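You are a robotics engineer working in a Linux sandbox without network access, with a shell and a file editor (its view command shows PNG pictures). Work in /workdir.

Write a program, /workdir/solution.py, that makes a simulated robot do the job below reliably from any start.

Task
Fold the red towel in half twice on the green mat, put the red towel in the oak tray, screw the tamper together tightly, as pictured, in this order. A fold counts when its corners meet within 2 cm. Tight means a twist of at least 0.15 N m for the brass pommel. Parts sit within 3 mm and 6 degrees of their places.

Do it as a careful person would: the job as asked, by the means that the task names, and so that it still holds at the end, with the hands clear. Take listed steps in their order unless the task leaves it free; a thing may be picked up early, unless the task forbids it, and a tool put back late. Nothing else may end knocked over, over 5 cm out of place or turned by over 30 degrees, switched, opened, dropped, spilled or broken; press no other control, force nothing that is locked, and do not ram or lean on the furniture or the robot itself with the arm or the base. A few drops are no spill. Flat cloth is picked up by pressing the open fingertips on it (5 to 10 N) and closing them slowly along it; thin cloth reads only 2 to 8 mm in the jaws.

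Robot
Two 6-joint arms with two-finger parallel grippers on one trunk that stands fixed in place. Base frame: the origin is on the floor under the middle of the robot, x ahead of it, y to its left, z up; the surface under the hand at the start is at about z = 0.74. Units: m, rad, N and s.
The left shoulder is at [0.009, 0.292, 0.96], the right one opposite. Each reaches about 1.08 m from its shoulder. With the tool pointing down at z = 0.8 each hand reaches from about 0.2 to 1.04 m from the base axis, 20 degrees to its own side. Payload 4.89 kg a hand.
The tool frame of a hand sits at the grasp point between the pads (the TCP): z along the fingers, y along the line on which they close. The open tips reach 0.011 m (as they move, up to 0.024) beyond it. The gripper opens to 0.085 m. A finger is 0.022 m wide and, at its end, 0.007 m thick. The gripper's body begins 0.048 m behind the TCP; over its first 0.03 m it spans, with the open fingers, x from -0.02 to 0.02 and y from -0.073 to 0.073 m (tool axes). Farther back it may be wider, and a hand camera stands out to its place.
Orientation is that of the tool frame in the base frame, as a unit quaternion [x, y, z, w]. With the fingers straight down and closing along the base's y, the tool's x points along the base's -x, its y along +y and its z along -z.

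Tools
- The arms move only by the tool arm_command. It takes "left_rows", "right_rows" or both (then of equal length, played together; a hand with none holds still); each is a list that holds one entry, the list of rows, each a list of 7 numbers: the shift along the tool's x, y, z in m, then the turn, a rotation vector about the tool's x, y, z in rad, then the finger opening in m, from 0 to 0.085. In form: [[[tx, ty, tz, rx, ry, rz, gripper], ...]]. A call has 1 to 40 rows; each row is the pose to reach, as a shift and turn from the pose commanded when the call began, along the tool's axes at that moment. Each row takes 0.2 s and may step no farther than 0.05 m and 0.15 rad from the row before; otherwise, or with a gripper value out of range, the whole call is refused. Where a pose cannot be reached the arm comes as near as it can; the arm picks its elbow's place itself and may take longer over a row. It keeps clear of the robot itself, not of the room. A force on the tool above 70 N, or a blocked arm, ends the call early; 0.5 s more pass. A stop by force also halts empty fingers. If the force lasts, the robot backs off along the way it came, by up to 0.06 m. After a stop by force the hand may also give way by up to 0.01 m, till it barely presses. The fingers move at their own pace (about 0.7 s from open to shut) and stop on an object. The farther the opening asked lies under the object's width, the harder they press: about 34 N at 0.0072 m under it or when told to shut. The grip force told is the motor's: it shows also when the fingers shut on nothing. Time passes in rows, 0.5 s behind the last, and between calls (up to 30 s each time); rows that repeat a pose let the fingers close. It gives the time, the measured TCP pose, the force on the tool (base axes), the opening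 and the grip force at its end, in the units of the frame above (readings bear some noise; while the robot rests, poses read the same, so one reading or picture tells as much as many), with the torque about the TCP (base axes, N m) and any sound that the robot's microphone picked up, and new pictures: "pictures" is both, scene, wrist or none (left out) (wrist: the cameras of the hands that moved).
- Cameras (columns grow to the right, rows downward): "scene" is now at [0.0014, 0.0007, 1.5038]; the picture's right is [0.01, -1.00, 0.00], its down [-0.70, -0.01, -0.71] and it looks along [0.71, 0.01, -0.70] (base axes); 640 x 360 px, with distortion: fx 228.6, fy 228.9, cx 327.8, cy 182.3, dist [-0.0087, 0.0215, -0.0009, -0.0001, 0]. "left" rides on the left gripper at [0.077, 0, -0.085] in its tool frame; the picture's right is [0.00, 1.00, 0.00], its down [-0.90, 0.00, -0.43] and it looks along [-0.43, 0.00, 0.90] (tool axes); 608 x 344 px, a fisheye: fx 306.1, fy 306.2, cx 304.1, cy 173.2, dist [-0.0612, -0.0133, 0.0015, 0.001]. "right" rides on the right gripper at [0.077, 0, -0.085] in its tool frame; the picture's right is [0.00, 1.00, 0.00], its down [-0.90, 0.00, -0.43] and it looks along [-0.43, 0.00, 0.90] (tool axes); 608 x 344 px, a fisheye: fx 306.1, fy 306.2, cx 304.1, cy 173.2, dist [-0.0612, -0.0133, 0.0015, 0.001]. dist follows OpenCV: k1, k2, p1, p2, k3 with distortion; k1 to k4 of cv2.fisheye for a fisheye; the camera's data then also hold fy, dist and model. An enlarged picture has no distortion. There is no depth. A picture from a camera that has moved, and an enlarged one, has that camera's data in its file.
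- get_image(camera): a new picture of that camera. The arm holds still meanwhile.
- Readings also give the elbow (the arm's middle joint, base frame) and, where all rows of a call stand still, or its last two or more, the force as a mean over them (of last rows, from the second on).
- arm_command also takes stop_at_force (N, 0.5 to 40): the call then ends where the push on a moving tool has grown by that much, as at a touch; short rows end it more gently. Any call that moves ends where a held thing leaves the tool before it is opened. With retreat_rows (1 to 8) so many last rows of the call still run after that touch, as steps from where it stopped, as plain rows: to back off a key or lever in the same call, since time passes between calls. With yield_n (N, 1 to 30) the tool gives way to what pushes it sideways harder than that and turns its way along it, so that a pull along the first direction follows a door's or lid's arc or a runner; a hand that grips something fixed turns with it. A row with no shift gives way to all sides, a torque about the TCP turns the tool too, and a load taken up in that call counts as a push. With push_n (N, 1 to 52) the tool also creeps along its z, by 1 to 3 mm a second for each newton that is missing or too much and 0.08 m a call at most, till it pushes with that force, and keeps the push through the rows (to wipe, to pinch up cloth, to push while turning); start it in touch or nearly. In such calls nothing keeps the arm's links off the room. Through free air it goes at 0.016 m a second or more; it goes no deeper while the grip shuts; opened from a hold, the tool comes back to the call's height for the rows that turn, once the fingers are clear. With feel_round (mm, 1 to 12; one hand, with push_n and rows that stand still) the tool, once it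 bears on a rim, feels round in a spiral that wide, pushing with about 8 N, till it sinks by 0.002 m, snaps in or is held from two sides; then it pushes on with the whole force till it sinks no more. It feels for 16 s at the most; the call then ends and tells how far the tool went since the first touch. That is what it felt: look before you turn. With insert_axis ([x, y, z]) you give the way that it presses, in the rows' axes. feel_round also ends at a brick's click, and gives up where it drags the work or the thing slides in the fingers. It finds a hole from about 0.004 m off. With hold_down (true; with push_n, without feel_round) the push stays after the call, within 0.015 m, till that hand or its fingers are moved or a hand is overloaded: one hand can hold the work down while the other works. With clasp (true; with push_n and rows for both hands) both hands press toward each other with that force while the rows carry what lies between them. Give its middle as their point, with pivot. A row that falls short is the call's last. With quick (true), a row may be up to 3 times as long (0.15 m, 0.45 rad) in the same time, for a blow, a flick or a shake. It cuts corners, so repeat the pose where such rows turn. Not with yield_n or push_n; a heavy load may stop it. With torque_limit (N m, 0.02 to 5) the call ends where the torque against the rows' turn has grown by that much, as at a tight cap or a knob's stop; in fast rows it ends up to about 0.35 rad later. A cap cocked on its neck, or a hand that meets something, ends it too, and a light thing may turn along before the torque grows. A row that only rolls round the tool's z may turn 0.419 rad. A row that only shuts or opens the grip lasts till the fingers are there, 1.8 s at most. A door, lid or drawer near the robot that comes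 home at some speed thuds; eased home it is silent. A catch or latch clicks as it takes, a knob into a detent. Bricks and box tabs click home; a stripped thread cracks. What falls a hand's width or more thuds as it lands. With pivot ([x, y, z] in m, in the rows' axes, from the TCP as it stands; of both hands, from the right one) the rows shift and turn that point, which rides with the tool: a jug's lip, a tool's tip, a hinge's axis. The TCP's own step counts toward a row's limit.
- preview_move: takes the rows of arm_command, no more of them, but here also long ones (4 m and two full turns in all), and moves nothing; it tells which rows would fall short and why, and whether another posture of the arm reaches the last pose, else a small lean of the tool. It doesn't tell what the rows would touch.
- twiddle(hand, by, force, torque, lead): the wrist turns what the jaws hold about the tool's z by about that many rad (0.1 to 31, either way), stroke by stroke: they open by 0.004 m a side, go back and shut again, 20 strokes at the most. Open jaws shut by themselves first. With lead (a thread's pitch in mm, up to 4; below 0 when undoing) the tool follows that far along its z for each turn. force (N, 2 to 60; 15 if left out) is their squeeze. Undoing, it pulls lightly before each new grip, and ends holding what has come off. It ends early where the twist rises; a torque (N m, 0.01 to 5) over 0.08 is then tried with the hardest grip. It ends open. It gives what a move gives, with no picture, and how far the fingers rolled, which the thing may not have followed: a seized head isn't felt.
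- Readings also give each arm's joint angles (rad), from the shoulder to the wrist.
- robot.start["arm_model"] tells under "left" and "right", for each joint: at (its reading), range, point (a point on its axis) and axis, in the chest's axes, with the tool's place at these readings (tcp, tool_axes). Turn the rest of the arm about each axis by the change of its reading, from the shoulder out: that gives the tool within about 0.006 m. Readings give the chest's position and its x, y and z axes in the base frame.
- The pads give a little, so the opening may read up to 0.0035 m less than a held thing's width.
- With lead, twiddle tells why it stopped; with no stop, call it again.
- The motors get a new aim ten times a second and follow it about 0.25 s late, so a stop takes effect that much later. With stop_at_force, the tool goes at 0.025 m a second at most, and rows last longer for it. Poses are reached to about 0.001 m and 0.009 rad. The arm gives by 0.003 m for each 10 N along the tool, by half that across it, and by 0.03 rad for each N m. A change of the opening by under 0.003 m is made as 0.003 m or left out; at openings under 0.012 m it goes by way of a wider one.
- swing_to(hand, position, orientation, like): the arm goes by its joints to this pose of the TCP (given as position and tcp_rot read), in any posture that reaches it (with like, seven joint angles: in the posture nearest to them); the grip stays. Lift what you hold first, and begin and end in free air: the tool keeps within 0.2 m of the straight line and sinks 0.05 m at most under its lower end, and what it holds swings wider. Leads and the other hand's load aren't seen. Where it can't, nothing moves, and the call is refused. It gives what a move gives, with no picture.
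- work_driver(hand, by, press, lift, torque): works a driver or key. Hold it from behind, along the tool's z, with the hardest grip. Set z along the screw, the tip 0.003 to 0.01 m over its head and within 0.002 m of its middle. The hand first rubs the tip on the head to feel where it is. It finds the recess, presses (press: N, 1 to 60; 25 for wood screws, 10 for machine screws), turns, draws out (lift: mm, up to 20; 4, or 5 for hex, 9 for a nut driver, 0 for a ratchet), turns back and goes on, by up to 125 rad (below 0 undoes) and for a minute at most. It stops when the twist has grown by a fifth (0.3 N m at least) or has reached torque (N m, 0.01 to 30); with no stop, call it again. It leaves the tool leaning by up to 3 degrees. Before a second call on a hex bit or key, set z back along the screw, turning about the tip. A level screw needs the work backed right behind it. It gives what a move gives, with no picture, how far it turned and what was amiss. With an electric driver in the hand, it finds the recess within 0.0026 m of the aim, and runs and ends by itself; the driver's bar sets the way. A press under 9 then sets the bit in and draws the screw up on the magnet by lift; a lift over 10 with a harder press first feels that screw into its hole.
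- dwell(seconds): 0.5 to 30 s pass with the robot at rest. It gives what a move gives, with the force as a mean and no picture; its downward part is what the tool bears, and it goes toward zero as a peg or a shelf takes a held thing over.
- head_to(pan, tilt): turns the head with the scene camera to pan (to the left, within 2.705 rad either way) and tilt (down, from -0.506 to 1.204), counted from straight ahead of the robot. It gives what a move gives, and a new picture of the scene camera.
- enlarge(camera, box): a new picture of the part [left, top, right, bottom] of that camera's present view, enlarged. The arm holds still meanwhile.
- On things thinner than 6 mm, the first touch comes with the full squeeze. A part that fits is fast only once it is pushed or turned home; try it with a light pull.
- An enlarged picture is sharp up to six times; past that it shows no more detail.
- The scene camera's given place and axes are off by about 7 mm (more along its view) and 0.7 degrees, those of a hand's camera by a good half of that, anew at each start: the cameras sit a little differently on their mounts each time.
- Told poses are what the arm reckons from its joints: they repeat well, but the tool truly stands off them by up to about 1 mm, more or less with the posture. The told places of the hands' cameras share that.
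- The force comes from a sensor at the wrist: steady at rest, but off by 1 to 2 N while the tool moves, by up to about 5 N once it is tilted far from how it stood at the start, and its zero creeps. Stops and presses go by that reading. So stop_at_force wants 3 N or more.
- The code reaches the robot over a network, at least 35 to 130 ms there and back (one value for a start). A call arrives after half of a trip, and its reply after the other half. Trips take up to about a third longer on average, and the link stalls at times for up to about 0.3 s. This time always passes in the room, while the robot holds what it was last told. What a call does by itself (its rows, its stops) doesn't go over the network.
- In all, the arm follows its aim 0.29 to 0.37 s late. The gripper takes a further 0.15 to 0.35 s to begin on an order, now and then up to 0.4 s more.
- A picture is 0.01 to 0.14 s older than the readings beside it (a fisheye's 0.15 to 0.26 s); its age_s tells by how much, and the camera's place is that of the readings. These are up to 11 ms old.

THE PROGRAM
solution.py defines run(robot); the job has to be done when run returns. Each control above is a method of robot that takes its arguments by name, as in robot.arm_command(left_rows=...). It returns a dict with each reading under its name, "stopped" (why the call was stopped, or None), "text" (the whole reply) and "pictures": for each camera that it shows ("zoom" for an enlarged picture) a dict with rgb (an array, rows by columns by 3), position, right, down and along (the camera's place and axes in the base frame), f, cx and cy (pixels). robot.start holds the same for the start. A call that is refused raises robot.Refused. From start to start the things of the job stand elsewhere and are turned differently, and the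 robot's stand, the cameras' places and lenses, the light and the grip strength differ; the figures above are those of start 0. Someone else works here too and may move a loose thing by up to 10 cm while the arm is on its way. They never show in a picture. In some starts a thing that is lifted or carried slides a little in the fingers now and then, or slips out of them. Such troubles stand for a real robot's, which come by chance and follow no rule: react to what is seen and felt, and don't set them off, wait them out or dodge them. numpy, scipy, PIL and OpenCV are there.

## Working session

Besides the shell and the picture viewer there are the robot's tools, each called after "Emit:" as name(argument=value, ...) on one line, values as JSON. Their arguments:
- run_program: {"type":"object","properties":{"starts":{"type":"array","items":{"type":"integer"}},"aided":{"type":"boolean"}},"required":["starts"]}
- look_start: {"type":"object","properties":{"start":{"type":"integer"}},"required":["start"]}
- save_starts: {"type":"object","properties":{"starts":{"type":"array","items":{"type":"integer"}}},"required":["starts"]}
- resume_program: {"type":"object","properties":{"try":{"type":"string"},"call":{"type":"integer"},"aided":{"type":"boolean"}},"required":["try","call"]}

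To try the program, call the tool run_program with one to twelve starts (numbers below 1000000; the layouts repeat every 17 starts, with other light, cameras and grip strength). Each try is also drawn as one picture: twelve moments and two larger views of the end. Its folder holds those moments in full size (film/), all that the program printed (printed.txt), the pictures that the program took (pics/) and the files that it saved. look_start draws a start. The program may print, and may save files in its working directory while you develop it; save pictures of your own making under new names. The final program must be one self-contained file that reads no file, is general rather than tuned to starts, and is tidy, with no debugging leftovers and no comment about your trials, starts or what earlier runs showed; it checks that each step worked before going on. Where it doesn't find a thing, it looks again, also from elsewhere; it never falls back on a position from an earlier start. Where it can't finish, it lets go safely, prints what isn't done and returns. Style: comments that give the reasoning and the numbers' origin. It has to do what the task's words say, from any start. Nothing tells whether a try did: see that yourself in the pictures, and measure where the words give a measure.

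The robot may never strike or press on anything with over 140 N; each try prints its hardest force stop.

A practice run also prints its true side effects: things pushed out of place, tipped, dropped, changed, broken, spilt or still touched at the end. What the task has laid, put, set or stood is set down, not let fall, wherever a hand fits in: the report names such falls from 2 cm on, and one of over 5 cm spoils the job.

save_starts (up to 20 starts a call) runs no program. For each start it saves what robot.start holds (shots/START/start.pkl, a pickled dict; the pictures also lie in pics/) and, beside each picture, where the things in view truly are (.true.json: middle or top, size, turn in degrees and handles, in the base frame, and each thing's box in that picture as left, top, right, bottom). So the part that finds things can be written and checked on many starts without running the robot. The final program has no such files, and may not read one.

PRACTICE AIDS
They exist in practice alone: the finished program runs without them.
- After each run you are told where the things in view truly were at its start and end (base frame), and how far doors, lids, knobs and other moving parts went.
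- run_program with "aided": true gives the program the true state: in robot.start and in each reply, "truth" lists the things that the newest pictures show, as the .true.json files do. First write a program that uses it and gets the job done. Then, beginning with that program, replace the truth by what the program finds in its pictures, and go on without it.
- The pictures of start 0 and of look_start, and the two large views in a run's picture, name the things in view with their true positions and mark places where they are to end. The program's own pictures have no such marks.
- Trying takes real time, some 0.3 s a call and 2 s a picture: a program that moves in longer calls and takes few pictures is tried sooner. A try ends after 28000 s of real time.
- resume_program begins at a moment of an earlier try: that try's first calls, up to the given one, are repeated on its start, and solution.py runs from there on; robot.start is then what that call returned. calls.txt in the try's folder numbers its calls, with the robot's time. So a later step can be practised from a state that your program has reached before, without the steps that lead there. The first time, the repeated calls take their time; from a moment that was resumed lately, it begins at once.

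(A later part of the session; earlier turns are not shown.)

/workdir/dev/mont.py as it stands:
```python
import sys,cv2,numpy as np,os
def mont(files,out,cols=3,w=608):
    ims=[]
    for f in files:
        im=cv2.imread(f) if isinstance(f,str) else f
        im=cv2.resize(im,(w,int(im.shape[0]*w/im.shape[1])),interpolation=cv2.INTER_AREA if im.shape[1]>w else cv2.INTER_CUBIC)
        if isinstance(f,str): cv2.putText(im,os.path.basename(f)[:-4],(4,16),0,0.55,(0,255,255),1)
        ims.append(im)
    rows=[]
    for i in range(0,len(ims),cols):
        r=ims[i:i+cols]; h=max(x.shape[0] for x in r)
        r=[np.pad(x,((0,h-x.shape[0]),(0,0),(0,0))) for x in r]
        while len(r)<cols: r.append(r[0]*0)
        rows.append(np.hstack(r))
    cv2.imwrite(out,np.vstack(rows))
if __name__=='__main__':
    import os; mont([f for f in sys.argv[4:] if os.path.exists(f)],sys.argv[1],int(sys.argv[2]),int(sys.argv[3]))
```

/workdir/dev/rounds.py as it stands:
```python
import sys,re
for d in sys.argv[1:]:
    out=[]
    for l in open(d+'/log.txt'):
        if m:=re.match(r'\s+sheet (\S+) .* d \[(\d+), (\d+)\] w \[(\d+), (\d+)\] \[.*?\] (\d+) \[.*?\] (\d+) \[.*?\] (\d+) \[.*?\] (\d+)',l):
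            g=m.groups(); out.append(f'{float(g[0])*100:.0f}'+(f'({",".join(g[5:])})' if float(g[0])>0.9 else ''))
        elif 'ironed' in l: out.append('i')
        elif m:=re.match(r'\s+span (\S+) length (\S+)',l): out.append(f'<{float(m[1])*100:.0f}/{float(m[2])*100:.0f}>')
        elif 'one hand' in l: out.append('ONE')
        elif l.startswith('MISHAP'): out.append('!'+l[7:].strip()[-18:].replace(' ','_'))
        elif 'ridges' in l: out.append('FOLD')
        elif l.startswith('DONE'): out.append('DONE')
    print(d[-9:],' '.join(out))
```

Emit:
run_program(starts=[0,3,4,6,7,9,10,11], aided=true)

```text
start 0: the program ran to its end; ended at 475 s after 253 calls; force stops 0; side effects: none; picture: runs/063_start0/film.png
truly, at the start (base frame, m): red towel middle [0.752, -0.069, 0.759], its own corners [[0.696, -0.089, 0.743], [0.788, -0.161, 0.748], [0.823, -0.126, 0.743], [0.709, 0.045, 0.743]], 23% lying open; green mat top [0.795, -0.045, 0.742], turned -90.0 degrees; towel tray top [0.775, 0.306, 0.746], turned -90.0 degrees; tamping disc middle [0.908, -0.333, 0.777], turned -94.0 degrees; blue levelling collar middle [0.813, -0.302, 0.745], turned 6.0 degrees; walnut tamper grip middle [0.654, -0.443, 0.758], turned -44.0 degrees; brass pommel middle [0.731, -0.312, 0.749], turned -172.0 degrees; new seal middle [0.725, -0.453, 0.745], turned -90.0 degrees; cracked seal middle [0.81, -0.453, 0.745], turned -90.0 degrees; brass crown disc middle [0.705, -0.531, 0.745], turned -90.0 degrees; knurled nut middle [0.705, -0.603, 0.748], turned -90.0 degrees; yellow tray middle [0.77, -0.71, 0.751], turned -90.0 degrees; oak tray middle [0.775, 0.306, 0.754], turned -90.0 degrees
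truly, at the end (base frame, m): red towel middle [0.768, -0.05, 0.747], its own corners [[0.821, 0.039, 0.746], [0.82, 0.029, 0.748], [0.805, 0.026, 0.755], [0.806, 0.034, 0.764]], 26% lying open; green mat top [0.795, -0.045, 0.742], turned -90.0 degrees; towel tray top [0.775, 0.306, 0.746], turned -90.0 degrees; tamping disc middle [0.908, -0.333, 0.777], turned -94.0 degrees; blue levelling collar middle [0.813, -0.302, 0.745], turned 6.0 degrees; walnut tamper grip middle [0.654, -0.443, 0.758], turned -44.0 degrees; brass pommel middle [0.731, -0.312, 0.749], turned -172.0 degrees; new seal middle [0.725, -0.453, 0.745], turned -90.0 degrees; brass crown disc middle [0.705, -0.531, 0.745], turned -90.0 degrees; cracked seal middle [0.81, -0.453, 0.745], turned -90.0 degrees; knurled nut middle [0.705, -0.603, 0.748], turned -90.0 degrees; oak tray middle [0.775, 0.306, 0.754], turned -90.0 degrees; yellow tray middle [0.77, -0.71, 0.751], turned -90.0 degrees; leaflet middle [1.15, -0.101, 0.873], turned -101.0 degrees; leaflet middle [1.059, -0.62, 0.873], turned -90.0 degrees
the towel slipped out of the fingers; trying again
not all four layers were caught; trying again

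start 3: the program ran to its end; ended at 240 s after 130 calls; force stops 0; side effects: none; picture: runs/063_start3/film.png
truly, at the start (base frame, m): red towel middle [0.783, -0.088, 0.763], its own corners [[0.728, -0.098, 0.743], [0.813, -0.185, 0.749], [0.817, -0.104, 0.795], [0.804, 0.027, 0.743]], 25% lying open; green mat top [0.745, -0.095, 0.742], turned -90.0 degrees; towel tray top [0.723, 0.239, 0.746], turned -91.0 degrees; tamping disc middle [1.057, -0.33, 0.777], turned -48.0 degrees; blue levelling collar middle [0.655, -0.357, 0.745], turned 100.0 degrees; walnut tamper grip middle [0.827, -0.474, 0.758], turned -178.0 degrees; brass pommel middle [0.758, -0.362, 0.749], turned -57.0 degrees; new seal middle [0.675, -0.503, 0.745], turned -90.0 degrees; brass crown disc middle [0.655, -0.581, 0.745], turned -90.0 degrees; knurled nut middle [0.655, -0.653, 0.748], turned -90.0 degrees; cracked seal middle [0.76, -0.503, 0.745], turned -90.0 degrees; oak tray middle [0.723, 0.239, 0.754], turned -91.0 degrees; yellow tray middle [0.72, -0.76, 0.751], turned -90.0 degrees
truly, at the end (base frame, m): red towel middle [0.739, -0.061, 0.751], its own corners [[0.633, 0.021, 0.749], [0.799, -0.223, 0.743], [0.738, -0.123, 0.743], [0.702, 0.078, 0.75]], 47% lying open; green mat top [0.745, -0.095, 0.742], turned -90.0 degrees; towel tray top [0.723, 0.239, 0.746], turned -91.0 degrees; tamping disc middle [1.057, -0.33, 0.777], turned -48.0 degrees; blue levelling collar middle [0.655, -0.357, 0.745], turned 100.0 degrees; walnut tamper grip middle [0.827, -0.474, 0.758], turned -178.0 degrees; brass pommel middle [0.758, -0.362, 0.749], turned -57.0 degrees; oak tray middle [0.723, 0.239, 0.754], turned -91.0 degrees; new seal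 middle [0.675, -0.503, 0.745], turned -90.0 degrees; brass crown disc middle [0.655, -0.581, 0.745], turned -90.0 degrees; cracked seal middle [0.76, -0.503, 0.745], turned -90.0 degrees; knurled nut middle [0.655, -0.653, 0.748], turned -90.0 degrees; leaflet middle [1.039, -0.028, 0.873], turned -91.0 degrees; yellow tray middle [0.72, -0.76, 0.751], turned -90.0 degrees; leaflet middle [1.009, -0.67, 0.873], turned -90.0 degrees
the towel slipped out of the fingers; trying again
the towel slipped out of the fingers; trying again

start 4: the program ran to its end; ended at 314 s after 173 calls; force stops 0; side effects: none; picture: runs/063_start4/film.png
truly, at the start (base frame, m): red towel middle [0.814, 0.034, 0.758], its own corners [[0.756, 0.031, 0.743], [0.75, -0.1, 0.745], [0.862, -0.028, 0.743], [0.876, 0.157, 0.743]], 29% lying open; green mat top [0.795, -0.045, 0.742], turned -90.0 degrees; towel tray top [0.862, 0.291, 0.746], turned -89.0 degrees; tamping disc middle [0.944, -0.343, 0.777], turned -36.0 degrees; blue levelling collar middle [0.841, -0.289, 0.745], turned -2.0 degrees; walnut tamper grip middle [0.728, -0.295, 0.758], turned -98.0 degrees; brass pommel middle [0.728, -0.355, 0.749], turned 122.0 degrees; new seal middle [0.725, -0.453, 0.745], turned -90.0 degrees; brass crown disc middle [0.705, -0.531, 0.745], turned -90.0 degrees; knurled nut middle [0.705, -0.603, 0.748], turned -90.0 degrees; cracked seal middle [0.81, -0.453, 0.745], turned -90.0 degrees
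truly, at the end (base frame, m): red towel middle [0.82, -0.026, 0.746], its own corners [[0.894, 0.142, 0.744], [0.869, -0.196, 0.755], [0.69, -0.19, 0.743], [0.762, 0.149, 0.754]], 69% lying open; green mat top [0.795, -0.045, 0.742], turned -90.0 degrees; towel tray top [0.862, 0.291, 0.746], turned -89.0 degrees; tamping disc middle [0.944, -0.343, 0.777], turned -36.0 degrees; blue levelling collar middle [0.841, -0.289, 0.745], turned -2.0 degrees; walnut tamper grip middle [0.728, -0.295, 0.758], turned -98.0 degrees; brass pommel middle [0.728, -0.355, 0.749], turned 122.0 degrees; oak tray middle [0.862, 0.291, 0.754], turned -89.0 degrees; leaflet middle [1.164, -0.165, 0.873], turned -89.0 degrees; cracked seal middle [0.81, -0.453, 0.745], turned -90.0 degrees; new seal middle [0.725, -0.453, 0.745], turned -90.0 degrees
the towel slipped out of the fingers; trying again
the towel does not lie open yet; trying again

start 6: the program ran to its end; ended at 534 s after 294 calls; force stops 0; side effects: none; picture: runs/063_start6/film.png
truly, at the start (base frame, m): red towel middle [0.882, 0.06, 0.76], its own corners [[0.809, 0.048, 0.745], [0.879, -0.044, 0.746], [0.907, -0.039, 0.745], [0.905, 0.193, 0.743]], 25% lying open; green mat top [0.845, 0.005, 0.742], turned -90.0 degrees; towel tray top [0.863, 0.351, 0.746], turned -93.0 degrees; tamping disc middle [1.043, -0.284, 0.777], turned -63.0 degrees; blue levelling collar middle [0.881, -0.296, 0.745], turned -7.0 degrees; walnut tamper grip middle [0.73, -0.26, 0.758], turned 67.0 degrees; brass pommel middle [0.763, -0.333, 0.749], turned 57.0 degrees; brass crown disc middle [0.755, -0.481, 0.745], turned -90.0 degrees; new seal middle [0.775, -0.403, 0.745], turned -90.0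 degrees; knurled nut middle [0.755, -0.553, 0.748], turned -90.0 degrees; cracked seal middle [0.86, -0.403, 0.745], turned -90.0 degrees
truly, at the end (base frame, m): red towel middle [0.833, 0.03, 0.744], its own corners [[0.905, -0.138, 0.755], [0.934, 0.192, 0.774], [0.712, 0.2, 0.751], [0.731, -0.146, 0.743]], 87% lying open; green mat top [0.845, 0.005, 0.742], turned -90.0 degrees; towel tray top [0.863, 0.351, 0.746], turned -93.0 degrees; tamping disc middle [1.043, -0.284, 0.777], turned -63.0 degrees; blue levelling collar middle [0.881, -0.296, 0.745], turned -7.0 degrees; walnut tamper grip middle [0.73, -0.26, 0.758], turned 67.0 degrees; brass pommel middle [0.763, -0.333, 0.749], turned 57.0 degrees; oak tray middle [0.863, 0.351, 0.754], turned -93.0 degrees; leaflet middle [1.14, 0.083, 0.873], turned -89.0 degrees; cracked seal middle [0.86, -0.403, 0.745], turned -90.0 degrees; new seal middle [0.775, -0.403, 0.745], turned -90.0 degrees
the towel does not lie folded in the tray; trying again
the towel does not lie open yet; trying again

start 7: the program ran to its end; ended at 476 s after 265 calls; force stops 0; side effects: none; picture: runs/063_start7/film.png
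truly, at the start (base frame, m): red towel middle [0.746, 0.007, 0.762], its own corners [[0.693, -0.021, 0.743], [0.791, -0.085, 0.749], [0.799, -0.05, 0.743], [0.687, 0.12, 0.744]], 22% lying open; green mat top [0.745, 0.005, 0.742], turned -90.0 degrees; towel tray top [0.707, 0.329, 0.746], turned -93.0 degrees; tamping disc middle [0.657, -0.235, 0.777], turned -125.0 degrees; blue levelling collar middle [0.998, -0.165, 0.745], turned 75.0 degrees; walnut tamper grip middle [0.841, -0.295, 0.758], turned 47.0 degrees; brass pommel middle [0.597, -0.343, 0.749], turned -39.0 degrees; new seal middle [0.675, -0.403, 0.745], turned -90.0 degrees; cracked seal middle [0.76, -0.403, 0.745], turned -90.0 degrees; brass crown disc middle [0.655, -0.481, 0.745], turned -90.0 degrees; knurled nut middle [0.655, -0.553, 0.748], turned -90.0 degrees; oak tray middle [0.707, 0.329, 0.754], turned -93.0 degrees; yellow tray middle [0.72, -0.66, 0.751], turned -90.0 degrees
truly, at the end (base frame, m): red towel middle [0.775, -0.005, 0.746], its own corners [[0.633, -0.16, 0.743], [0.869, -0.009, 0.743], [0.828, 0.198, 0.743], [0.799, -0.14, 0.761]], 58% lying open; green mat top [0.745, 0.005, 0.742], turned -90.0 degrees; towel tray top [0.707, 0.329, 0.746], turned -93.0 degrees; tamping disc middle [0.657, -0.235, 0.777], turned -125.0 degrees; blue levelling collar middle [0.998, -0.165, 0.745], turned 75.0 degrees; walnut tamper grip middle [0.841, -0.295, 0.758], turned 47.0 degrees; brass pommel middle [0.597, -0.343, 0.749], turned -39.0 degrees; oak tray middle [0.707, 0.329, 0.754], turned -93.0 degrees; leaflet middle [1.059, 0.101, 0.873], turned -89.0 degrees; cracked seal middle [0.76, -0.403, 0.745], turned -90.0 degrees; new seal middle [0.675, -0.403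, 0.745], turned -90.0 degrees
the towel does not lie open yet; trying again
the towel does not lie open yet; trying again

start 9: the program ran to its end; ended at 248 s after 135 calls; force stops 0; side effects: none; picture: runs/063_start9/film.png
truly, at the start (base frame, m): red towel middle [0.766, 0.001, 0.758], its own corners [[0.706, 0.003, 0.743], [0.702, -0.126, 0.745], [0.819, -0.067, 0.743], [0.793, 0.129, 0.743]], 28% lying open; green mat top [0.745, 0.005, 0.742], turned -90.0 degrees; towel tray top [0.799, 0.342, 0.746], turned -86.0 degrees; tamping disc middle [0.94, -0.198, 0.777], turned -71.0 degrees; blue levelling collar middle [0.773, -0.303, 0.745], turned 172.0 degrees; walnut tamper grip middle [0.651, -0.27, 0.758], turned 45.0 degrees; brass pommel middle [1.046, -0.179, 0.749], turned 30.0 degrees; new seal middle [0.675, -0.403, 0.745], turned -90.0 degrees; brass crown disc middle [0.655, -0.481, 0.745], turned -90.0 degrees; cracked seal middle [0.76, -0.403, 0.745], turned -90.0 degrees; knurled nut middle [0.655, -0.553, 0.748], turned -90.0 degrees; oak tray middle [0.799, 0.342, 0.754], turned -86.0 degrees; yellow tray middle [0.72, -0.66, 0.751], turned -90.0 degrees; leaflet middle [1.046, 0.118, 0.873], turned -93.0 degrees
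truly, at the end (base frame, m): red towel middle [0.812, 0.121, 0.76], its own corners [[0.759, 0.174, 0.743], [0.81, 0.052, 0.743], [0.94, 0.153, 0.744], [0.694, 0.138, 0.756]], 24% lying open; green mat top [0.745, 0.005, 0.742], turned -90.0 degrees; towel tray top [0.799, 0.342, 0.746], turned -86.0 degrees; tamping disc middle [0.94, -0.198, 0.777], turned -71.0 degrees; blue levelling collar middle [0.773, -0.303, 0.745], turned 172.0 degrees; walnut tamper grip middle [0.651, -0.27, 0.758], turned 45.0 degrees; brass pommel middle [1.046, -0.179, 0.749], turned 30.0 degrees; oak tray middle [0.799, 0.342, 0.754], turned -86.0 degrees
the towel slipped out of the fingers; trying again
the towel slipped out of the fingers; trying again

start 10: the program ran to its end; ended at 350 s after 191 calls; force stops 1, the hardest at 70 N; side effects: none; picture: runs/063_start10/film.png
truly, at the start (base frame, m): red towel middle [0.903, 0.003, 0.763], its own corners [[0.847, -0.022, 0.743], [0.929, -0.102, 0.761], [0.949, -0.042, 0.749], [0.892, 0.107, 0.743]], 22% lying open; green mat top [0.845, 0.005, 0.742], turned -90.0 degrees; towel tray top [0.828, 0.324, 0.746], turned -89.0 degrees; tamping disc middle [0.976, -0.301, 0.777], turned 133.0 degrees; blue levelling collar middle [0.875, -0.304, 0.745], turned -64.0 degrees; walnut tamper grip middle [0.783, -0.327, 0.758], turned 38.0 degrees; brass pommel middle [0.75, -0.262, 0.749], turned -146.0 degrees; oak tray middle [0.828, 0.324, 0.754], turned -89.0 degrees; new seal middle [0.775, -0.403, 0.745], turned -90.0 degrees; brass crown disc middle [0.755, -0.481, 0.745], turned -90.0 degrees; knurled nut middle [0.755, -0.553, 0.748], turned -90.0 degrees
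truly, at the end (base frame, m): red towel middle [0.841, 0.323, 0.75], its own corners [[0.753, 0.376, 0.754], [0.752, 0.375, 0.747], [0.751, 0.366, 0.754], [0.768, 0.356, 0.751]], 26% lying open; green mat top [0.845, 0.005, 0.742], turned -90.0 degrees; towel tray top [0.849, 0.317, 0.746], turned -90.0 degrees; tamping disc middle [0.976, -0.301, 0.777], turned 133.0 degrees; blue levelling collar middle [0.875, -0.304, 0.745], turned -64.0 degrees; walnut tamper grip middle [0.783, -0.327, 0.758], turned 38.0 degrees; brass pommel middle [0.75, -0.262, 0.749], turned -146.0 degrees; new seal middle [0.775, -0.403, 0.745], turned -90.0 degrees; cracked seal middle [0.86, -0.403, 0.745], turned -90.0 degrees; oak tray middle [0.849, 0.317, 0.754], turned -90.0 degrees; brass crown disc middle [0.755, -0.481, 0.745], turned -90.0 degrees; knurled nut middle [0.755, -0.553, 0.748], turned -90.0 degrees; yellow tray middle [0.82, -0.66, 0.751], turned -90.0 degrees; leaflet middle [1.109, -0.57, 0.873], turned -90.0 degrees; leaflet middle [1.178, -0.121, 0.873], turned -100.0 degrees

start 11: the program ran to its end; ended at 320 s after 175 calls; force stops 0; side effects: none; picture: runs/063_start11/film.png
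truly, at the start (base frame, m): red towel middle [0.776, -0.03, 0.76], its own corners [[0.72, -0.046, 0.743], [0.806, -0.128, 0.749], [0.827, -0.101, 0.743], [0.73, 0.079, 0.743]], 22% lying open; green mat top [0.795, -0.045, 0.742], turned -90.0 degrees; towel tray top [0.856, 0.287, 0.746], turned -92.0 degrees; tamping disc middle [0.894, -0.356, 0.777], turned -170.0 degrees; blue levelling collar middle [0.952, -0.129, 0.747], turned 16.0 degrees; walnut tamper grip middle [0.786, -0.31, 0.758], turned -46.0 degrees; brass pommel middle [0.683, -0.333, 0.749], turned 114.0 degrees; new seal middle [0.725, -0.453, 0.745], turned -90.0 degrees; cracked seal middle [0.81, -0.453, 0.745], turned -90.0 degrees; brass crown disc middle [0.705, -0.531, 0.745], turned -90.0 degrees; oak tray middle [0.856, 0.287, 0.754], turned -92.0 degrees; knurled nut middle [0.705, -0.603, 0.748], turned -90.0 degrees
truly, at the end (base frame, m): red towel middle [0.848, 0.291, 0.75], its own corners [[0.767, 0.346, 0.762], [0.774, 0.347, 0.762], [0.763, 0.351, 0.747], [0.766, 0.348, 0.762]], 26% lying open; green mat top [0.795, -0.045, 0.742], turned -90.0 degrees; towel tray top [0.856, 0.287, 0.746], turned -92.0 degrees; tamping disc middle [0.894, -0.356, 0.777], turned -170.0 degrees; blue levelling collar middle [0.952, -0.129, 0.747], turned 16.0 degrees; walnut tamper grip middle [0.786, -0.31, 0.758], turned -46.0 degrees; brass pommel middle [0.683, -0.333, 0.749], turned 114.0 degrees; new seal middle [0.725, -0.453, 0.745], turned -90.0 degrees; cracked seal middle [0.81, -0.453, 0.745], turned -90.0 degrees; oak tray middle [0.856, 0.287, 0.754], turned -92.0 degrees; brass crown disc middle [0.705, -0.531, 0.745], turned -90.0 degrees; knurled nut middle [0.705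, -0.603, 0.748], turned -90.0 degrees; yellow tray middle [0.77, -0.71, 0.751], turned -90.0 degrees; leaflet middle [1.059, -0.62, 0.873], turned -90.0 degrees; leaflet middle [1.119, -0.146, 0.873], turned -94.0 degrees
```

```bash
cd /workdir; python3 dev/rounds.py runs/063_start*; grep -H ARCH runs/063*/log.txt | cut -c10-; grep -H -B3 SLIP runs/063*/log.txt | cut -c10-17,26-220
```

```text
63_start0 24 <31/17> 51 <25/23> 70 <40/17> 58 <32/18> 51 <34/38> !out_of_the_fingers ONE 45 <30/19> 78 <38/19> 59 <32/23> 97(3,11,5,7) <31/22> 94(3,11,31,12) <33/22> 101(9,4,3,18) i 102(8,4,4,12) i 102(8,4,4,10) FOLD 52 i 26 !layers_were_caught ONE
3_start10 24 <29/21> 57 <24/22> 72 <41/18> 58 <32/24> 96(12,6,7,7) <31/22> 99(5,4,14,6) <32/23> 101(14,5,4,15) i 100(15,5,7,9) i 100(8,5,5,10) FOLD 51 i 26 25 DONE
3_start11 24 <34/15> 61 <30/22> 86 <28/23> 88 <27/22> 91(5,1,16,10) <32/23> 92(3,3,6,20) <29/21> 101(5,6,15,0) i 101(5,6,8,1) FOLD 51 i 26 25 DONE
63_start3 29 <31/14> 46 <26/19> 68 <27/21> 86 !out_of_the_fingers ONE 38 <28/15> 35 <40/14> 59 !out_of_the_fingers ONE
63_start4 30 <36/15> 57 <29/19> 43 !out_of_the_fingers ONE 39 <40/19> 56 <31/22> 57 <31/21> 75 <36/16> 58 <30/21> 50 <32/22> 67 <33/19> !s_not_lie_open_yet
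63_start6 28 <31/16> 39 <36/20> 61 <30/23> 93(4,4,5,9) <33/22> 101(2,6,15,4) i 102(2,6,7,4) FOLD 52 i 26 23 !folded_in_the_tray 7 ONE 22 ONE 19 ONE 21 <11/16> 31 <16/33> 74 <35/14> 45 <32/21> !s_not_lie_open_yet
63_start7 26 <32/18> 56 <28/19> 76 <28/22> 88 <28/22> 80 <40/13> 51 <21/33> 82 <36/15> !s_not_lie_open_yet 49 <27/23> 75 <32/21> 58 <34/13> 45 <31/18> 95(7,2,2,6) i 101(7,2,2,13) i 92(8,0,1,17) ONE 34 <24/16> 44 <32/19> !s_not_lie_open_yet
63_start9 29 <38/16> 58 <28/20> 43 <19/31> 79 <24/18> 40 <34/15> 41 <23/22> 66 !out_of_the_fingers ONE 30 !out_of_the_fingers ONE
start0/log.txt:ARCH [0]
start10/log.txt:ARCH [0.013]
start11/log.txt:ARCH [0]
start3/log.txt:ARCH [0.013]
start4/log.txt:ARCH [0.013]
start6/log.txt:ARCH [0]
start7/log.txt:ARCH [0]
start9/log.txt:ARCH [0.013]
start0/l155s] lifted [[715,-62,1076],[762,-171,888],[735,-179,1104],[735,104,1122]] 0.18 [173,218,222,284,122,362] w 2.7 2.0 
start0/l157s] taut [[769,-215,743],[860,-295,971],[735,-209,1104],[762,-202,802]] 0.14 [61,202,258,303,363,216] w 2.0 2.0 STOP stopped in row 9 (right hand): the force on the tool changed by as much as w
start0/l span 0.335 length 0.381
start0/l164s] SLIP [[641,-183,743],[941,-173,746],[893,-200,765],[749,-205,743]] 0.39 [110,58,300,146,254,195] w 0.0 2.0 

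start3/l refine right [0.613, -0.224] [0.609, -0.223] yaw 2.281 nod 0.0
start3/l115s] pinched [[638,59,754],[621,-179,743],[850,-193,743],[838,56,757]] 0.8 [200,229,239,250,329,320] w 1.5 3.2 
start3/l118s] lifted [[685,52,1103],[675,-173,1077],[704,-227,870],[694,53,892]] 0.12 [211,216,227,281,364,293] w 1.5 3.2 
start3/l120s] SLIP [[685,61,1103],[757,119,776],[683,54,743],[670,196,943]] 0.14 [210,104,340,246,360,203] w 1.5 0.0 STOP stopped in row 4 (left hand): the force on the tool changed by as much as was ask

start3/l206s] pinched [[832,113,749],[685,-171,745],[813,-283,747],[653,-6,757]] 0.56 [215,170,320,320,396,169] w 2.4 0.0 
start3/l213s] pinched [[831,113,749],[686,-171,745],[815,-283,744],[653,-6,757]] 0.57 [214,171,319,321,396,169] w 2.4 0.0 
start3/l220s] pinched [[829,110,749],[688,-174,745],[816,-276,751],[653,-6,757]] 0.56 [211,164,317,315,386,172] w 2.4 1.5 
start3/l225s] SLIP [[628,106,896],[733,-71,743],[598,4,825],[685,65,1105]] 0.22 [220,175,256,299,128,390] w 2.4 0.0 STOP stopped in row 16 (right hand): the held thing left the tool; the commanded pose i

start4/l refine right [0.881, -0.194] [0.879, -0.193] yaw 0.572 nod 0.0
start4/l80s] pinched [[858,130,750],[862,-167,761],[763,-21,755],[685,72,743]] 0.39 [183,177,297,122,178,298] w 1.5 3.2 
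start4/l84s] lifted [[773,67,942],[735,-173,1106],[709,5,1077],[717,116,1078]] 0.19 [155,182,293,111,162,291] w 1.3 3.2 
start4/l86s] SLIP [[664,-332,869],[735,-218,1106],[656,-248,926],[783,-446,883]] 0.27 [165,199,272,239,102,323] w 0.4 3.2 STOP stopped in row 10 (left hand): the held thing left the tool; the commanded p

start9/l refine left [0.68, 0.158] [0.677, 0.156] yaw -2.634 nod 0.0
start9/l refine right [0.61, -0.116] [0.609, -0.116] yaw 2.303 nod 0.0
start9/l200s] pinched [[811,157,789],[840,-93,753],[632,-95,754],[693,110,753]] 0.61 [132,208,254,214,311,251] w 2.4 2.0 
start9/l203s] SLIP [[747,144,743],[706,-65,831],[668,-91,1043],[666,11,747]] 0.2 [156,217,230,313,389,120] w 0.0 2.0 STOP stopped in row 10 (left hand): the held thing left the tool; the commanded pose i

start9/l refine left [0.811, 0.159] [0.813, 0.153] yaw -0.635 nod 0.0
start9/l refine right [0.711, -0.185] [0.709, -0.178] yaw 1.881 nod 0.0
start9/l233s] pinched [[747,154,770],[722,-91,743],[745,-191,768],[750,-23,743]] 0.28 [179,106,248,170,345,74] w 2.8 2.8 
start9/l235s] SLIP [[756,171,743],[744,-97,764],[726,-177,945],[752,-17,743]] 0.21 [188,199,269,259,403,83] w 0.0 2.8 STOP stopped in row 5 (left hand): the held thing left the tool; the commanded pose i
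start9/lISHAP the towel slipped out of the fingers
start9/l one hand right
start9/l245s] SLIP [[759,174,743],[810,52,743],[940,153,744],[694,135,758]] 0.24 [77,165,132,247,182,143] w 40.0 0.0 STOP stopped in row 14 (right hand): the held thing left the tool; the commanded pose 
```

```bash
cd /workdir; cat dev/tops.py; python3 dev/tops.py 7 0.55 $(ls runs/063_start7/d*_top.jpg | head -14) $(ls runs/063_start4/d*_top.jpg | head -11)  $(ls runs/063_start0/d*_top.jpg | head -3)
```

```text
import sys,cv2,numpy as np
W=int(sys.argv[1]); s=float(sys.argv[2]); ims=[]
for f in sys.argv[3:]:
    im=cv2.imread(f)[70:400,130:580].copy(); im=cv2.resize(im,None,fx=s,fy=s,interpolation=cv2.INTER_AREA)
    cv2.putText(im,f.split('start')[1].replace('_top.jpg',''),(2,12),0,0.45,(0,255,255),1); ims.append(im)
while len(ims)%W: ims.append(ims[0]*0)
cv2.imwrite('/workdir/m.png',np.vstack([np.hstack(ims[i:i+W]) for i in range(0,len(ims),W)]))
```

View /workdir/m.png

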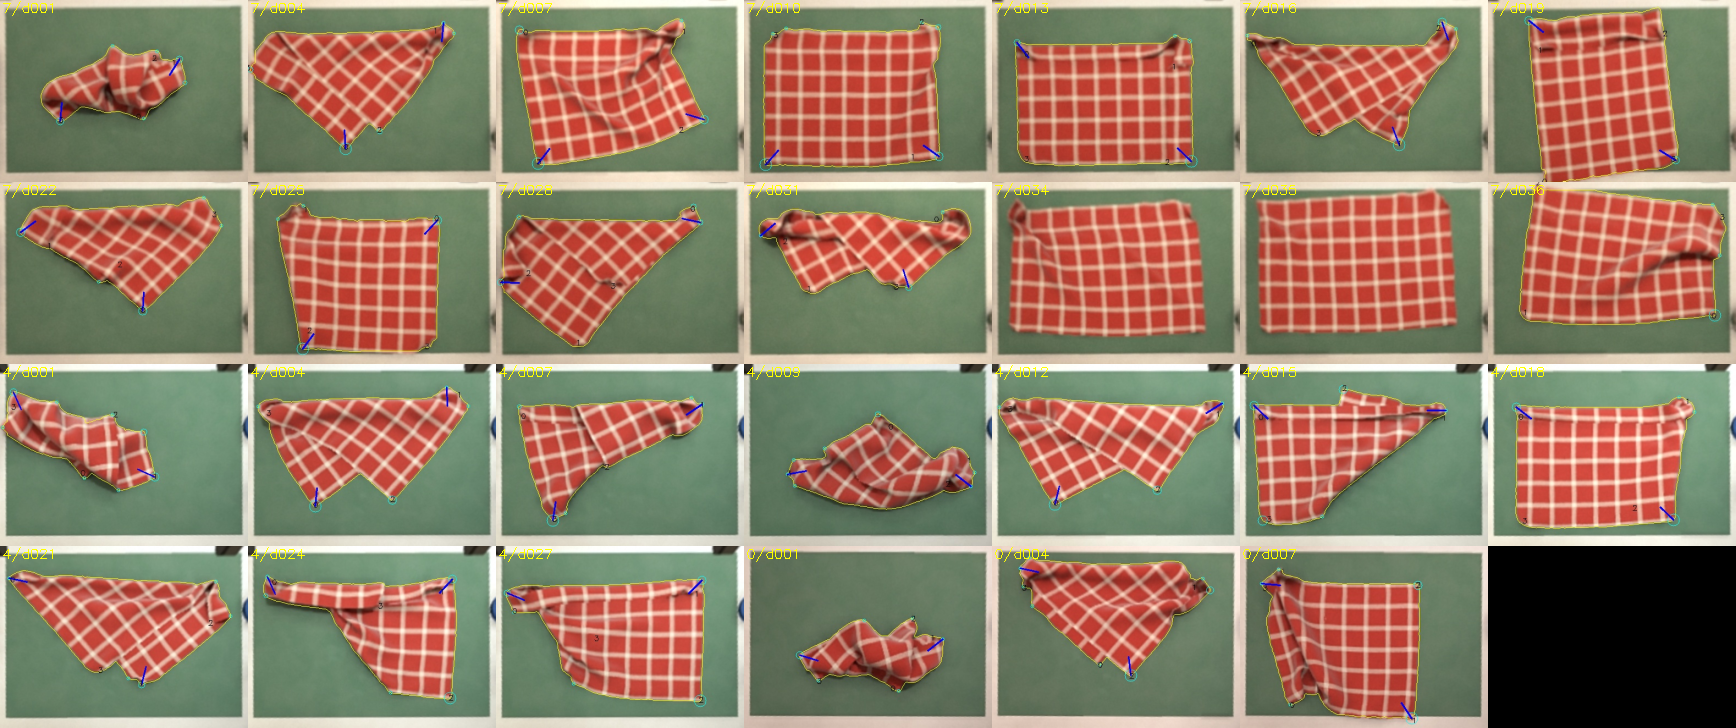

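```bash
cd /workdir; echo == 10; grep -A22 ridges runs/063_start10/log.txt | cut -c1-260 | tail -18;  tail -14 runs/063_start10/log.txt | cut -c1-250; echo == 6; grep -A60 ridges runs/063_start6/log.txt | cut -c1-200 | sed -n '8,50p'; echo == 0;  grep -A22 ridges runs/063_start0/log.txt | cut -c1-200
```

```text
== 10
  lengths [0.162, 0.162]
[261s] laid [[653,125,740],[664,117,730],[668,-121,744],[666,-110,757]] 0.48 [236,238,17,17,246,229] w 1.9 2.4 
[267s] look [[653,125,739],[664,117,730],[668,-121,744],[665,-110,757]] 0.5 [236,238,16,17,247,229] w 84.8 40.5 
  sheet 0.513 box [184, 255] 0.03 d [179, 180] w [254, 247] [652, 128] 8 [659, -125] 17 [831, 134] 0 [839, -113] 0
  pitch 0.45
[276s] clamped [[653,125,739],[664,117,729],[669,-118,752],[674,-100,750]] 0.5 [226,236,17,19,244,218] w 84.8 2.4 
  far 0.027 0.14
[284s] pinched [[658,123,742],[663,117,731],[669,-118,752],[674,-100,750]] 0.48 [224,236,13,19,241,218] w 6.5 2.4 
  free True
[291s] over [[658,123,744],[663,117,732],[674,129,758],[678,104,754]] 0.26 [29,31,14,26,22,30] w 6.5 2.4 
[293s] open [[657,124,739],[664,118,729],[661,117,765],[676,101,757]] 0.27 [35,36,14,23,27,35] w 22.4 22.4 
[295s] free [[657,124,739],[664,117,729],[656,113,742],[669,101,744]] 0.27 [26,16,14,18,11,22] w 22.4 22.4 
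[304s] ironed [[657,124,739],[664,117,729],[656,113,742],[669,101,744]] 0.27 [26,16,14,18,11,22] w 64.8 22.4 
[307s] look [[657,124,739],[664,117,729],[656,113,742],[669,101,744]] 0.27 [26,16,14,18,11,22] w 84.8 40.5 
  sheet 0.256 box [183, 128] 0.02 d [179, 178] w [127, 124] [655, 125] 7 [656, -2] 5 [835, 129] 2 [834, 5] 1
  tray 0.8299999833106995 [0.85, 0.317] 0.0 true [0.849, 0.317, 0.746] -90.0
  pitch 0.45
[320s] clamped [[658,123,751],[661,111,739],[658,115,764],[671,102,751]] 0.27 [25,25,17,23,15,18] w 4.1 40.5 
[320s] clamped [[658,123,751],[661,111,739],[658,115,764],[671,102,751]] 0.27 [25,25,17,23,15,18] w 4.1 40.5 
[328s] laid [[727,125,762],[726,112,753],[736,113,779],[739,104,760]] 0.26 [24,28,16,21,23,17] w 4.1 40.5 
[330s] open [[729,123,766],[727,114,755],[731,113,775],[743,103,762]] 0.26 [25,20,14,20,14,21] w 25.1 40.5 
[332s] shut [[727,122,765],[727,110,753],[734,112,778],[740,103,760]] 0.26 [24,26,17,21,18,16] w 4.1 40.5 
[337s] over tray [[921,375,988],[914,359,976],[929,363,998],[930,354,979]] 0.08 [25,27,21,21,18,17] w 4.1 40.5 
  tray 0.6859999895095825 [0.852, 0.317] 0.0 true [0.849, 0.317, 0.746] -90.0
[342s] laid [[758,374,768],[759,363,758],[767,365,783],[773,356,765]] 0.25 [24,26,15,21,20,17] w 4.1 40.5 
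[344s] open [[761,373,773],[760,364,761],[765,363,782],[777,354,768]] 0.25 [25,22,15,21,14,21] w 25.1 40.5 
[346s] free [[753,376,754],[752,375,747],[751,366,754],[768,356,751]] 0.26 [25,11,7,20,10,25] w 25.1 40.5 
  tray 0.8420000076293945 [0.85, 0.317] 0.0 true [0.849, 0.317, 0.746] -90.0
[349s] look [[753,376,754],[752,375,747],[751,366,754],[768,356,751]] 0.26 [25,11,7,20,10,25] w 85.3 40.5 
  sheet 0.246 box [180, 126] 0.09 d [178, 173] w [126, 101] [750, 378] 4 [763, 252] 2 [929, 371] 0 [936, 270] 0
[349s] END [[753,376,754],[752,375,747],[751,366,754],[768,356,751]] 0.26 [25,11,7,20,10,25] w 85.3 40.5 
DONE
== 6
[189s] look [[661,-112,741],[667,-108,743],[669,137,741],[666,128,745]] 0.5 [240,245,7,10,249,236] w 85.1 39.6 
  sheet 0.524 box [186, 256] -0.0 d [182, 182] w [256, 249] [660, 142] 14 [660, -113] 4 [843, 137] 2 [842, -111] 0
  pitch 0.45
[199s] clamped [[660,-110,757],[668,-106,752],[669,137,741],[666,128,745]] 0.5 [238,243,10,10,248,234] w 85.1 2.4 
  far -0.0 0.14
[208s] pinched [[660,-110,757],[668,-106,752],[671,136,741],[671,125,745]] 0.5 [236,242,10,12,247,231] w 0.0 2.4 
[215s] pinched [[660,-110,757],[668,-106,752],[671,136,741],[671,125,745]] 0.5 [236,242,10,12,247,231] w 1.5 2.4 
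  free True
[222s] over [[665,142,761],[674,143,758],[671,137,741],[671,135,742]] 0.26 [21,18,10,2,21,18] w 1.5 2.4 
[224s] open [[669,140,763],[677,140,759],[670,137,741],[668,136,741]] 0.26 [22,20,9,2,22,21] w 22.4 22.4 
[227s] free [[666,140,754],[675,140,751],[670,137,741],[667,134,741]] 0.26 [14,12,9,4,14,14] w 22.4 22.4 
[235s] ironed [[666,140,753],[674,140,751],[670,137,741],[667,135,741]] 0.26 [13,11,8,4,13,13] w 65.6 22.4 
[239s] look [[666,140,753],[674,140,751],[670,137,741],[667,135,741]] 0.26 [13,11,8,4,13,13] w 85.1 40.5 
  sheet 0.265 box [185, 130] -0.04 d [182, 179] w [129, 127] [665, 146] 4 [658, 17] 4 [847, 136] 4 [837, 10] 0
  tray 0.9419999718666077 [0.862, 0.354] -2.578 true [0.863, 0.351, 0.746] -93.0
  pitch 0.45
[253s] clamped [[666,140,756],[670,136,756],[671,136,741],[667,132,743]] 0.26 [15,15,6,6,16,14] w 4.0 40.5 
[261s] laid [[738,139,765],[741,136,763],[744,134,747],[733,129,751]] 0.2 [18,16,5,13,20,16] w 3.5 40.5 
[263s] open [[739,139,767],[742,136,765],[745,134,749],[735,131,755]] 0.2 [15,16,5,12,20,13] w 24.9 40.5 
[265s] shut [[737,138,766],[740,135,765],[744,134,747],[733,128,751]] 0.2 [18,18,4,13,21,17] w 3.5 40.5 
[271s] over tray [[939,412,987],[945,408,986],[934,407,966],[931,404,977]] 0.09 [15,23,7,12,22,17] w 3.5 40.5 
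  tray 0.7080000042915344 [0.862, 0.352] -2.578 true [0.863, 0.351, 0.746] -93.0
[276s] laid [[788,418,771],[790,415,770],[789,415,748],[781,407,754]] 0.22 [21,22,4,13,23,20] w 3.5 40.5 
[277s] open [[786,420,769],[790,418,768],[792,415,751],[783,410,758]] 0.22 [15,17,5,12,20,15] w 24.4 40.5 
[280s] free [[777,418,758],[783,416,757],[790,415,747],[780,411,747]] 0.22 [13,12,6,11,17,12] w 24.4 40.5 
  tray 0.9399999976158142 [0.862, 0.352] -2.578 true [0.863, 0.351, 0.746] -93.0
[283s] look [[777,418,758],[783,416,757],[790,415,747],[780,411,747]] 0.22 [13,12,6,11,17,12] w 85.1 40.5 
  sheet 0.229 box [186, 122] 0.06 d [181, 186] w [94, 111] [776, 418] 3 [785, 324] 3 [957, 424] 8 [971, 314] 10
MISHAP the towel does not lie folded in the tray
[290s] look [[777,418,758],[783,416,757],[790,415,747],[780,411,747]] 0.22 [13,12,6,11,17,12] w 85.1 40.5 
  sheet 0.068 box [179, 47] 0.0 d [263, 139] w [24, 102] [784, 336] 3 [809, 338] 5 [1047, 359] 83 [948, 332] 13
[292s] look [[777,418,758],[783,416,757],[790,415,747],[780,411,747]] 0.22 [13,12,6,11,17,12] w 85.1 40.5 
[294s] look [[777,418,758],[783,416,757],[790,415,747],[780,411,747]] 0.22 [13,12,6,11,17,12] w 85.1 40.5 
  tray 0.9399999976158142 [0.862, 0.354] -2.578 true [0.863, 0.351, 0.746] -93.0
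[311s] pinched [[773,425,757],[780,423,756],[786,421,747],[776,419,747]] 0.23 [12,11,7,10,17,11] w 0.0 40.5 
[324s] pinched [[783,429,758],[792,424,756],[788,420,747],[783,422,747]] 0.2 [13,11,10,5,15,13] w 6.4 40.5 
  one hand left
[333s] hangs [[807,-78,1042],[810,-82,1056],[806,-123,1019],[812,-99,1035]] 0.11 [23,55,15,29,51,27] w 5.9 40.5 
  length 0.141
[342s] look [[778,-14,743],[798,12,743],[748,-93,743],[784,-55,743]] 0.21 [41,116,33,52,85,68] w 85.1 40.5 
  sheet 0.221 box [165, 162] -0.11 d [156, 93] w [166, 116] [726, 72] 26 [739, -93] 7 [872, 14] 3 [833, -95] 5
[344s] look [[778,-14,743],[798,12,743],[748,-93,743],[784,-55,743]] 0.21 [41,116,33,52,85,68] w 85.1 40.5 
[362s] pinched [[779,-14,743],[798,12,743],[747,-94,743],[784,-55,743]] 0.21 [41,118,32,54,86,68] w 3.5 40.5 
== 0
  ridges [(0.02, 0.21), (0.02, 0.14)]
[370s] pinched [[895,126,749],[899,-188,744],[661,-202,743],[658,117,743]] 0.92 [237,238,314,319,403,389] w 2.0 2.3 
  free True
[377s] taut [[640,83,806],[685,76,812],[658,-156,804],[662,-132,806]] 0.08 [216,234,46,24,240,209] w 1.6 2.3 STOP stopped in row 4 (left hand): the force on the tool changed by as much as was asked; t
[382s] on mat [[675,85,754],[697,81,752],[677,-157,743],[672,-149,743]] 0.48 [234,239,22,9,242,232] w 1.6 2.3 
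  lengths [0.164, 0.167]
[389s] laid [[606,81,748],[625,78,749],[616,-162,741],[612,-151,741]] 0.47 [232,240,19,12,243,230] w 1.6 2.3 
[396s] look [[606,81,748],[625,78,749],[616,-162,741],[612,-151,741]] 0.49 [232,240,19,12,243,230] w 85.0 40.6 
  sheet 0.518 box [186, 256] 0.03 d [182, 180] w [252, 252] [604, 87] 7 [611, -164] 12 [787, 88] 0 [792, -163] 0
  pitch 0.45
[406s] clamped [[606,81,748],[625,78,749],[623,-156,749],[611,-152,755]] 0.49 [233,234,19,14,238,231] w 85.0 2.3 
  far 0.027 0.07
[415s] pinched [[612,77,754],[625,77,749],[623,-156,749],[611,-152,755]] 0.48 [229,233,14,14,233,230] w 2.7 2.3 
  free True
[422s] over [[612,85,742],[622,83,743],[629,87,755],[615,81,761]] 0.25 [20,14,10,16,21,19] w 2.3 2.3 
[423s] open [[611,85,741],[620,83,743],[629,84,763],[621,73,773]] 0.26 [36,22,9,17,28,32] w 21.5 22.2 
[426s] free [[610,85,745],[620,82,745],[623,83,754],[610,73,759]] 0.26 [18,10,10,17,16,19] w 21.5 22.2 
[438s] ironed [[611,85,745],[621,82,745],[618,78,756],[610,75,758]] 0.27 [16,12,10,9,15,18] w 64.7 22.2 
[441s] look [[611,85,745],[621,82,745],[618,78,756],[610,75,758]] 0.27 [16,12,10,9,15,18] w 85.0 40.6 
  sheet 0.26 box [186, 129] 0.02 d [183, 179] w [125, 126] [608, 85] 5 [611, -39] 7 [792, 90] 1 [790, -36] 3
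  tray 0.9240000247955322 [0.775, 0.308] -0.859 true [0.775, 0.306, 0.746] -90.0
  pitch 0.45
[455s] clamped [[611,85,755],[621,81,747],[617,78,759],[613,80,763]] 0.26 [10,13,13,6,10,18] w 3.5 40.6 
```

```bash
cd /workdir; grep -n -i -E "stop|force" runs/063_start10/calls.txt | head; grep -n STOP runs/063_start10/log.txt | cut -c1-20,100-260 | grep -v "changed by as"; sed -n '1,14p' runs/063_start10/log.txt | cut -c1-160;  python3 dev/mont.py m.png 4 400 $(ls runs/063_start6/d*_w.jpg | head -2) $(ls runs/063_start0/d*_w.jpg | head -1) $(ls runs/063_start10/d*_w.jpg) $(ls runs/063_start11/d*_w.jpg)
```

```text
62:[176s] pinched [[,415,375] w 0.0 1.9 STOP stopped in row 2 (left hand): the held thing left the tool; the commanded pose is now the measured o
ARCH [0.013]
[0s] start [[847,-22,743],[929,-102,761],[949,-42,749],[892,107,743]] 0.22 [137,64,116,160,104,213] w 85.3 85.3 
rim [138, 109, 140, 120, 156, 132] [0.205, 0.51, 0.859]
mat [0.846, 0.005] [0.298, 0.427] -0.002 front -0.176 true {'name': 'green mat', 'top': [0.845, 0.005, 0.742], 'size': [0.424, 0.294], 'yaw': -90.0}
mount [4.551, 3.162, -0.757, -2.707, -2.942, 5.45] [-5.263, 0.412, 6.66, 1.203, -2.938, -4.504]
[14s] look [[847,-22,743],[929,-102,761],[949,-42,749],[892,107,743]] 0.22 [137,64,116,160,104,213] w 85.3 39.7 
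  sheet 0.239 box [117, 246] -0.24 d [92, 107] w [251, 261] [886, 173] 50 [863, -77] 6 [952, 107] 1 [939, -153] 41
  pair [0.938, 0.132] [0.934, -0.113] 0.979 0.0 hem 0.079 cost -0.571 [-0.45, 0.62]
  refine left [0.938, 0.132] [0.937, 0.129] yaw -0.454 nod 0.07
  refine right [0.934, -0.113] [0.935, -0.097] yaw 0.622 nod 0.07
[23s] pinched [[846,-22,743],[916,-113,772],[951,-38,750],[890,95,743]] 0.22 [125,86,118,146,106,212] w 2.4 2.4 
[27s] lifted [[803,45,921],[779,-130,1066],[747,-17,872],[794,104,1060]] 0.18 [151,227,229,228,97,235] w 2.4 2.4 
[30s] taut [[814,45,963],[774,-181,1055],[768,-7,906],[791,156,1059]] 0.16 [149,229,247,225,90,337] w 2.4 2.4 STOP stopped in row 16 (left hand): the force on t
  span 0.294 length 0.207
```

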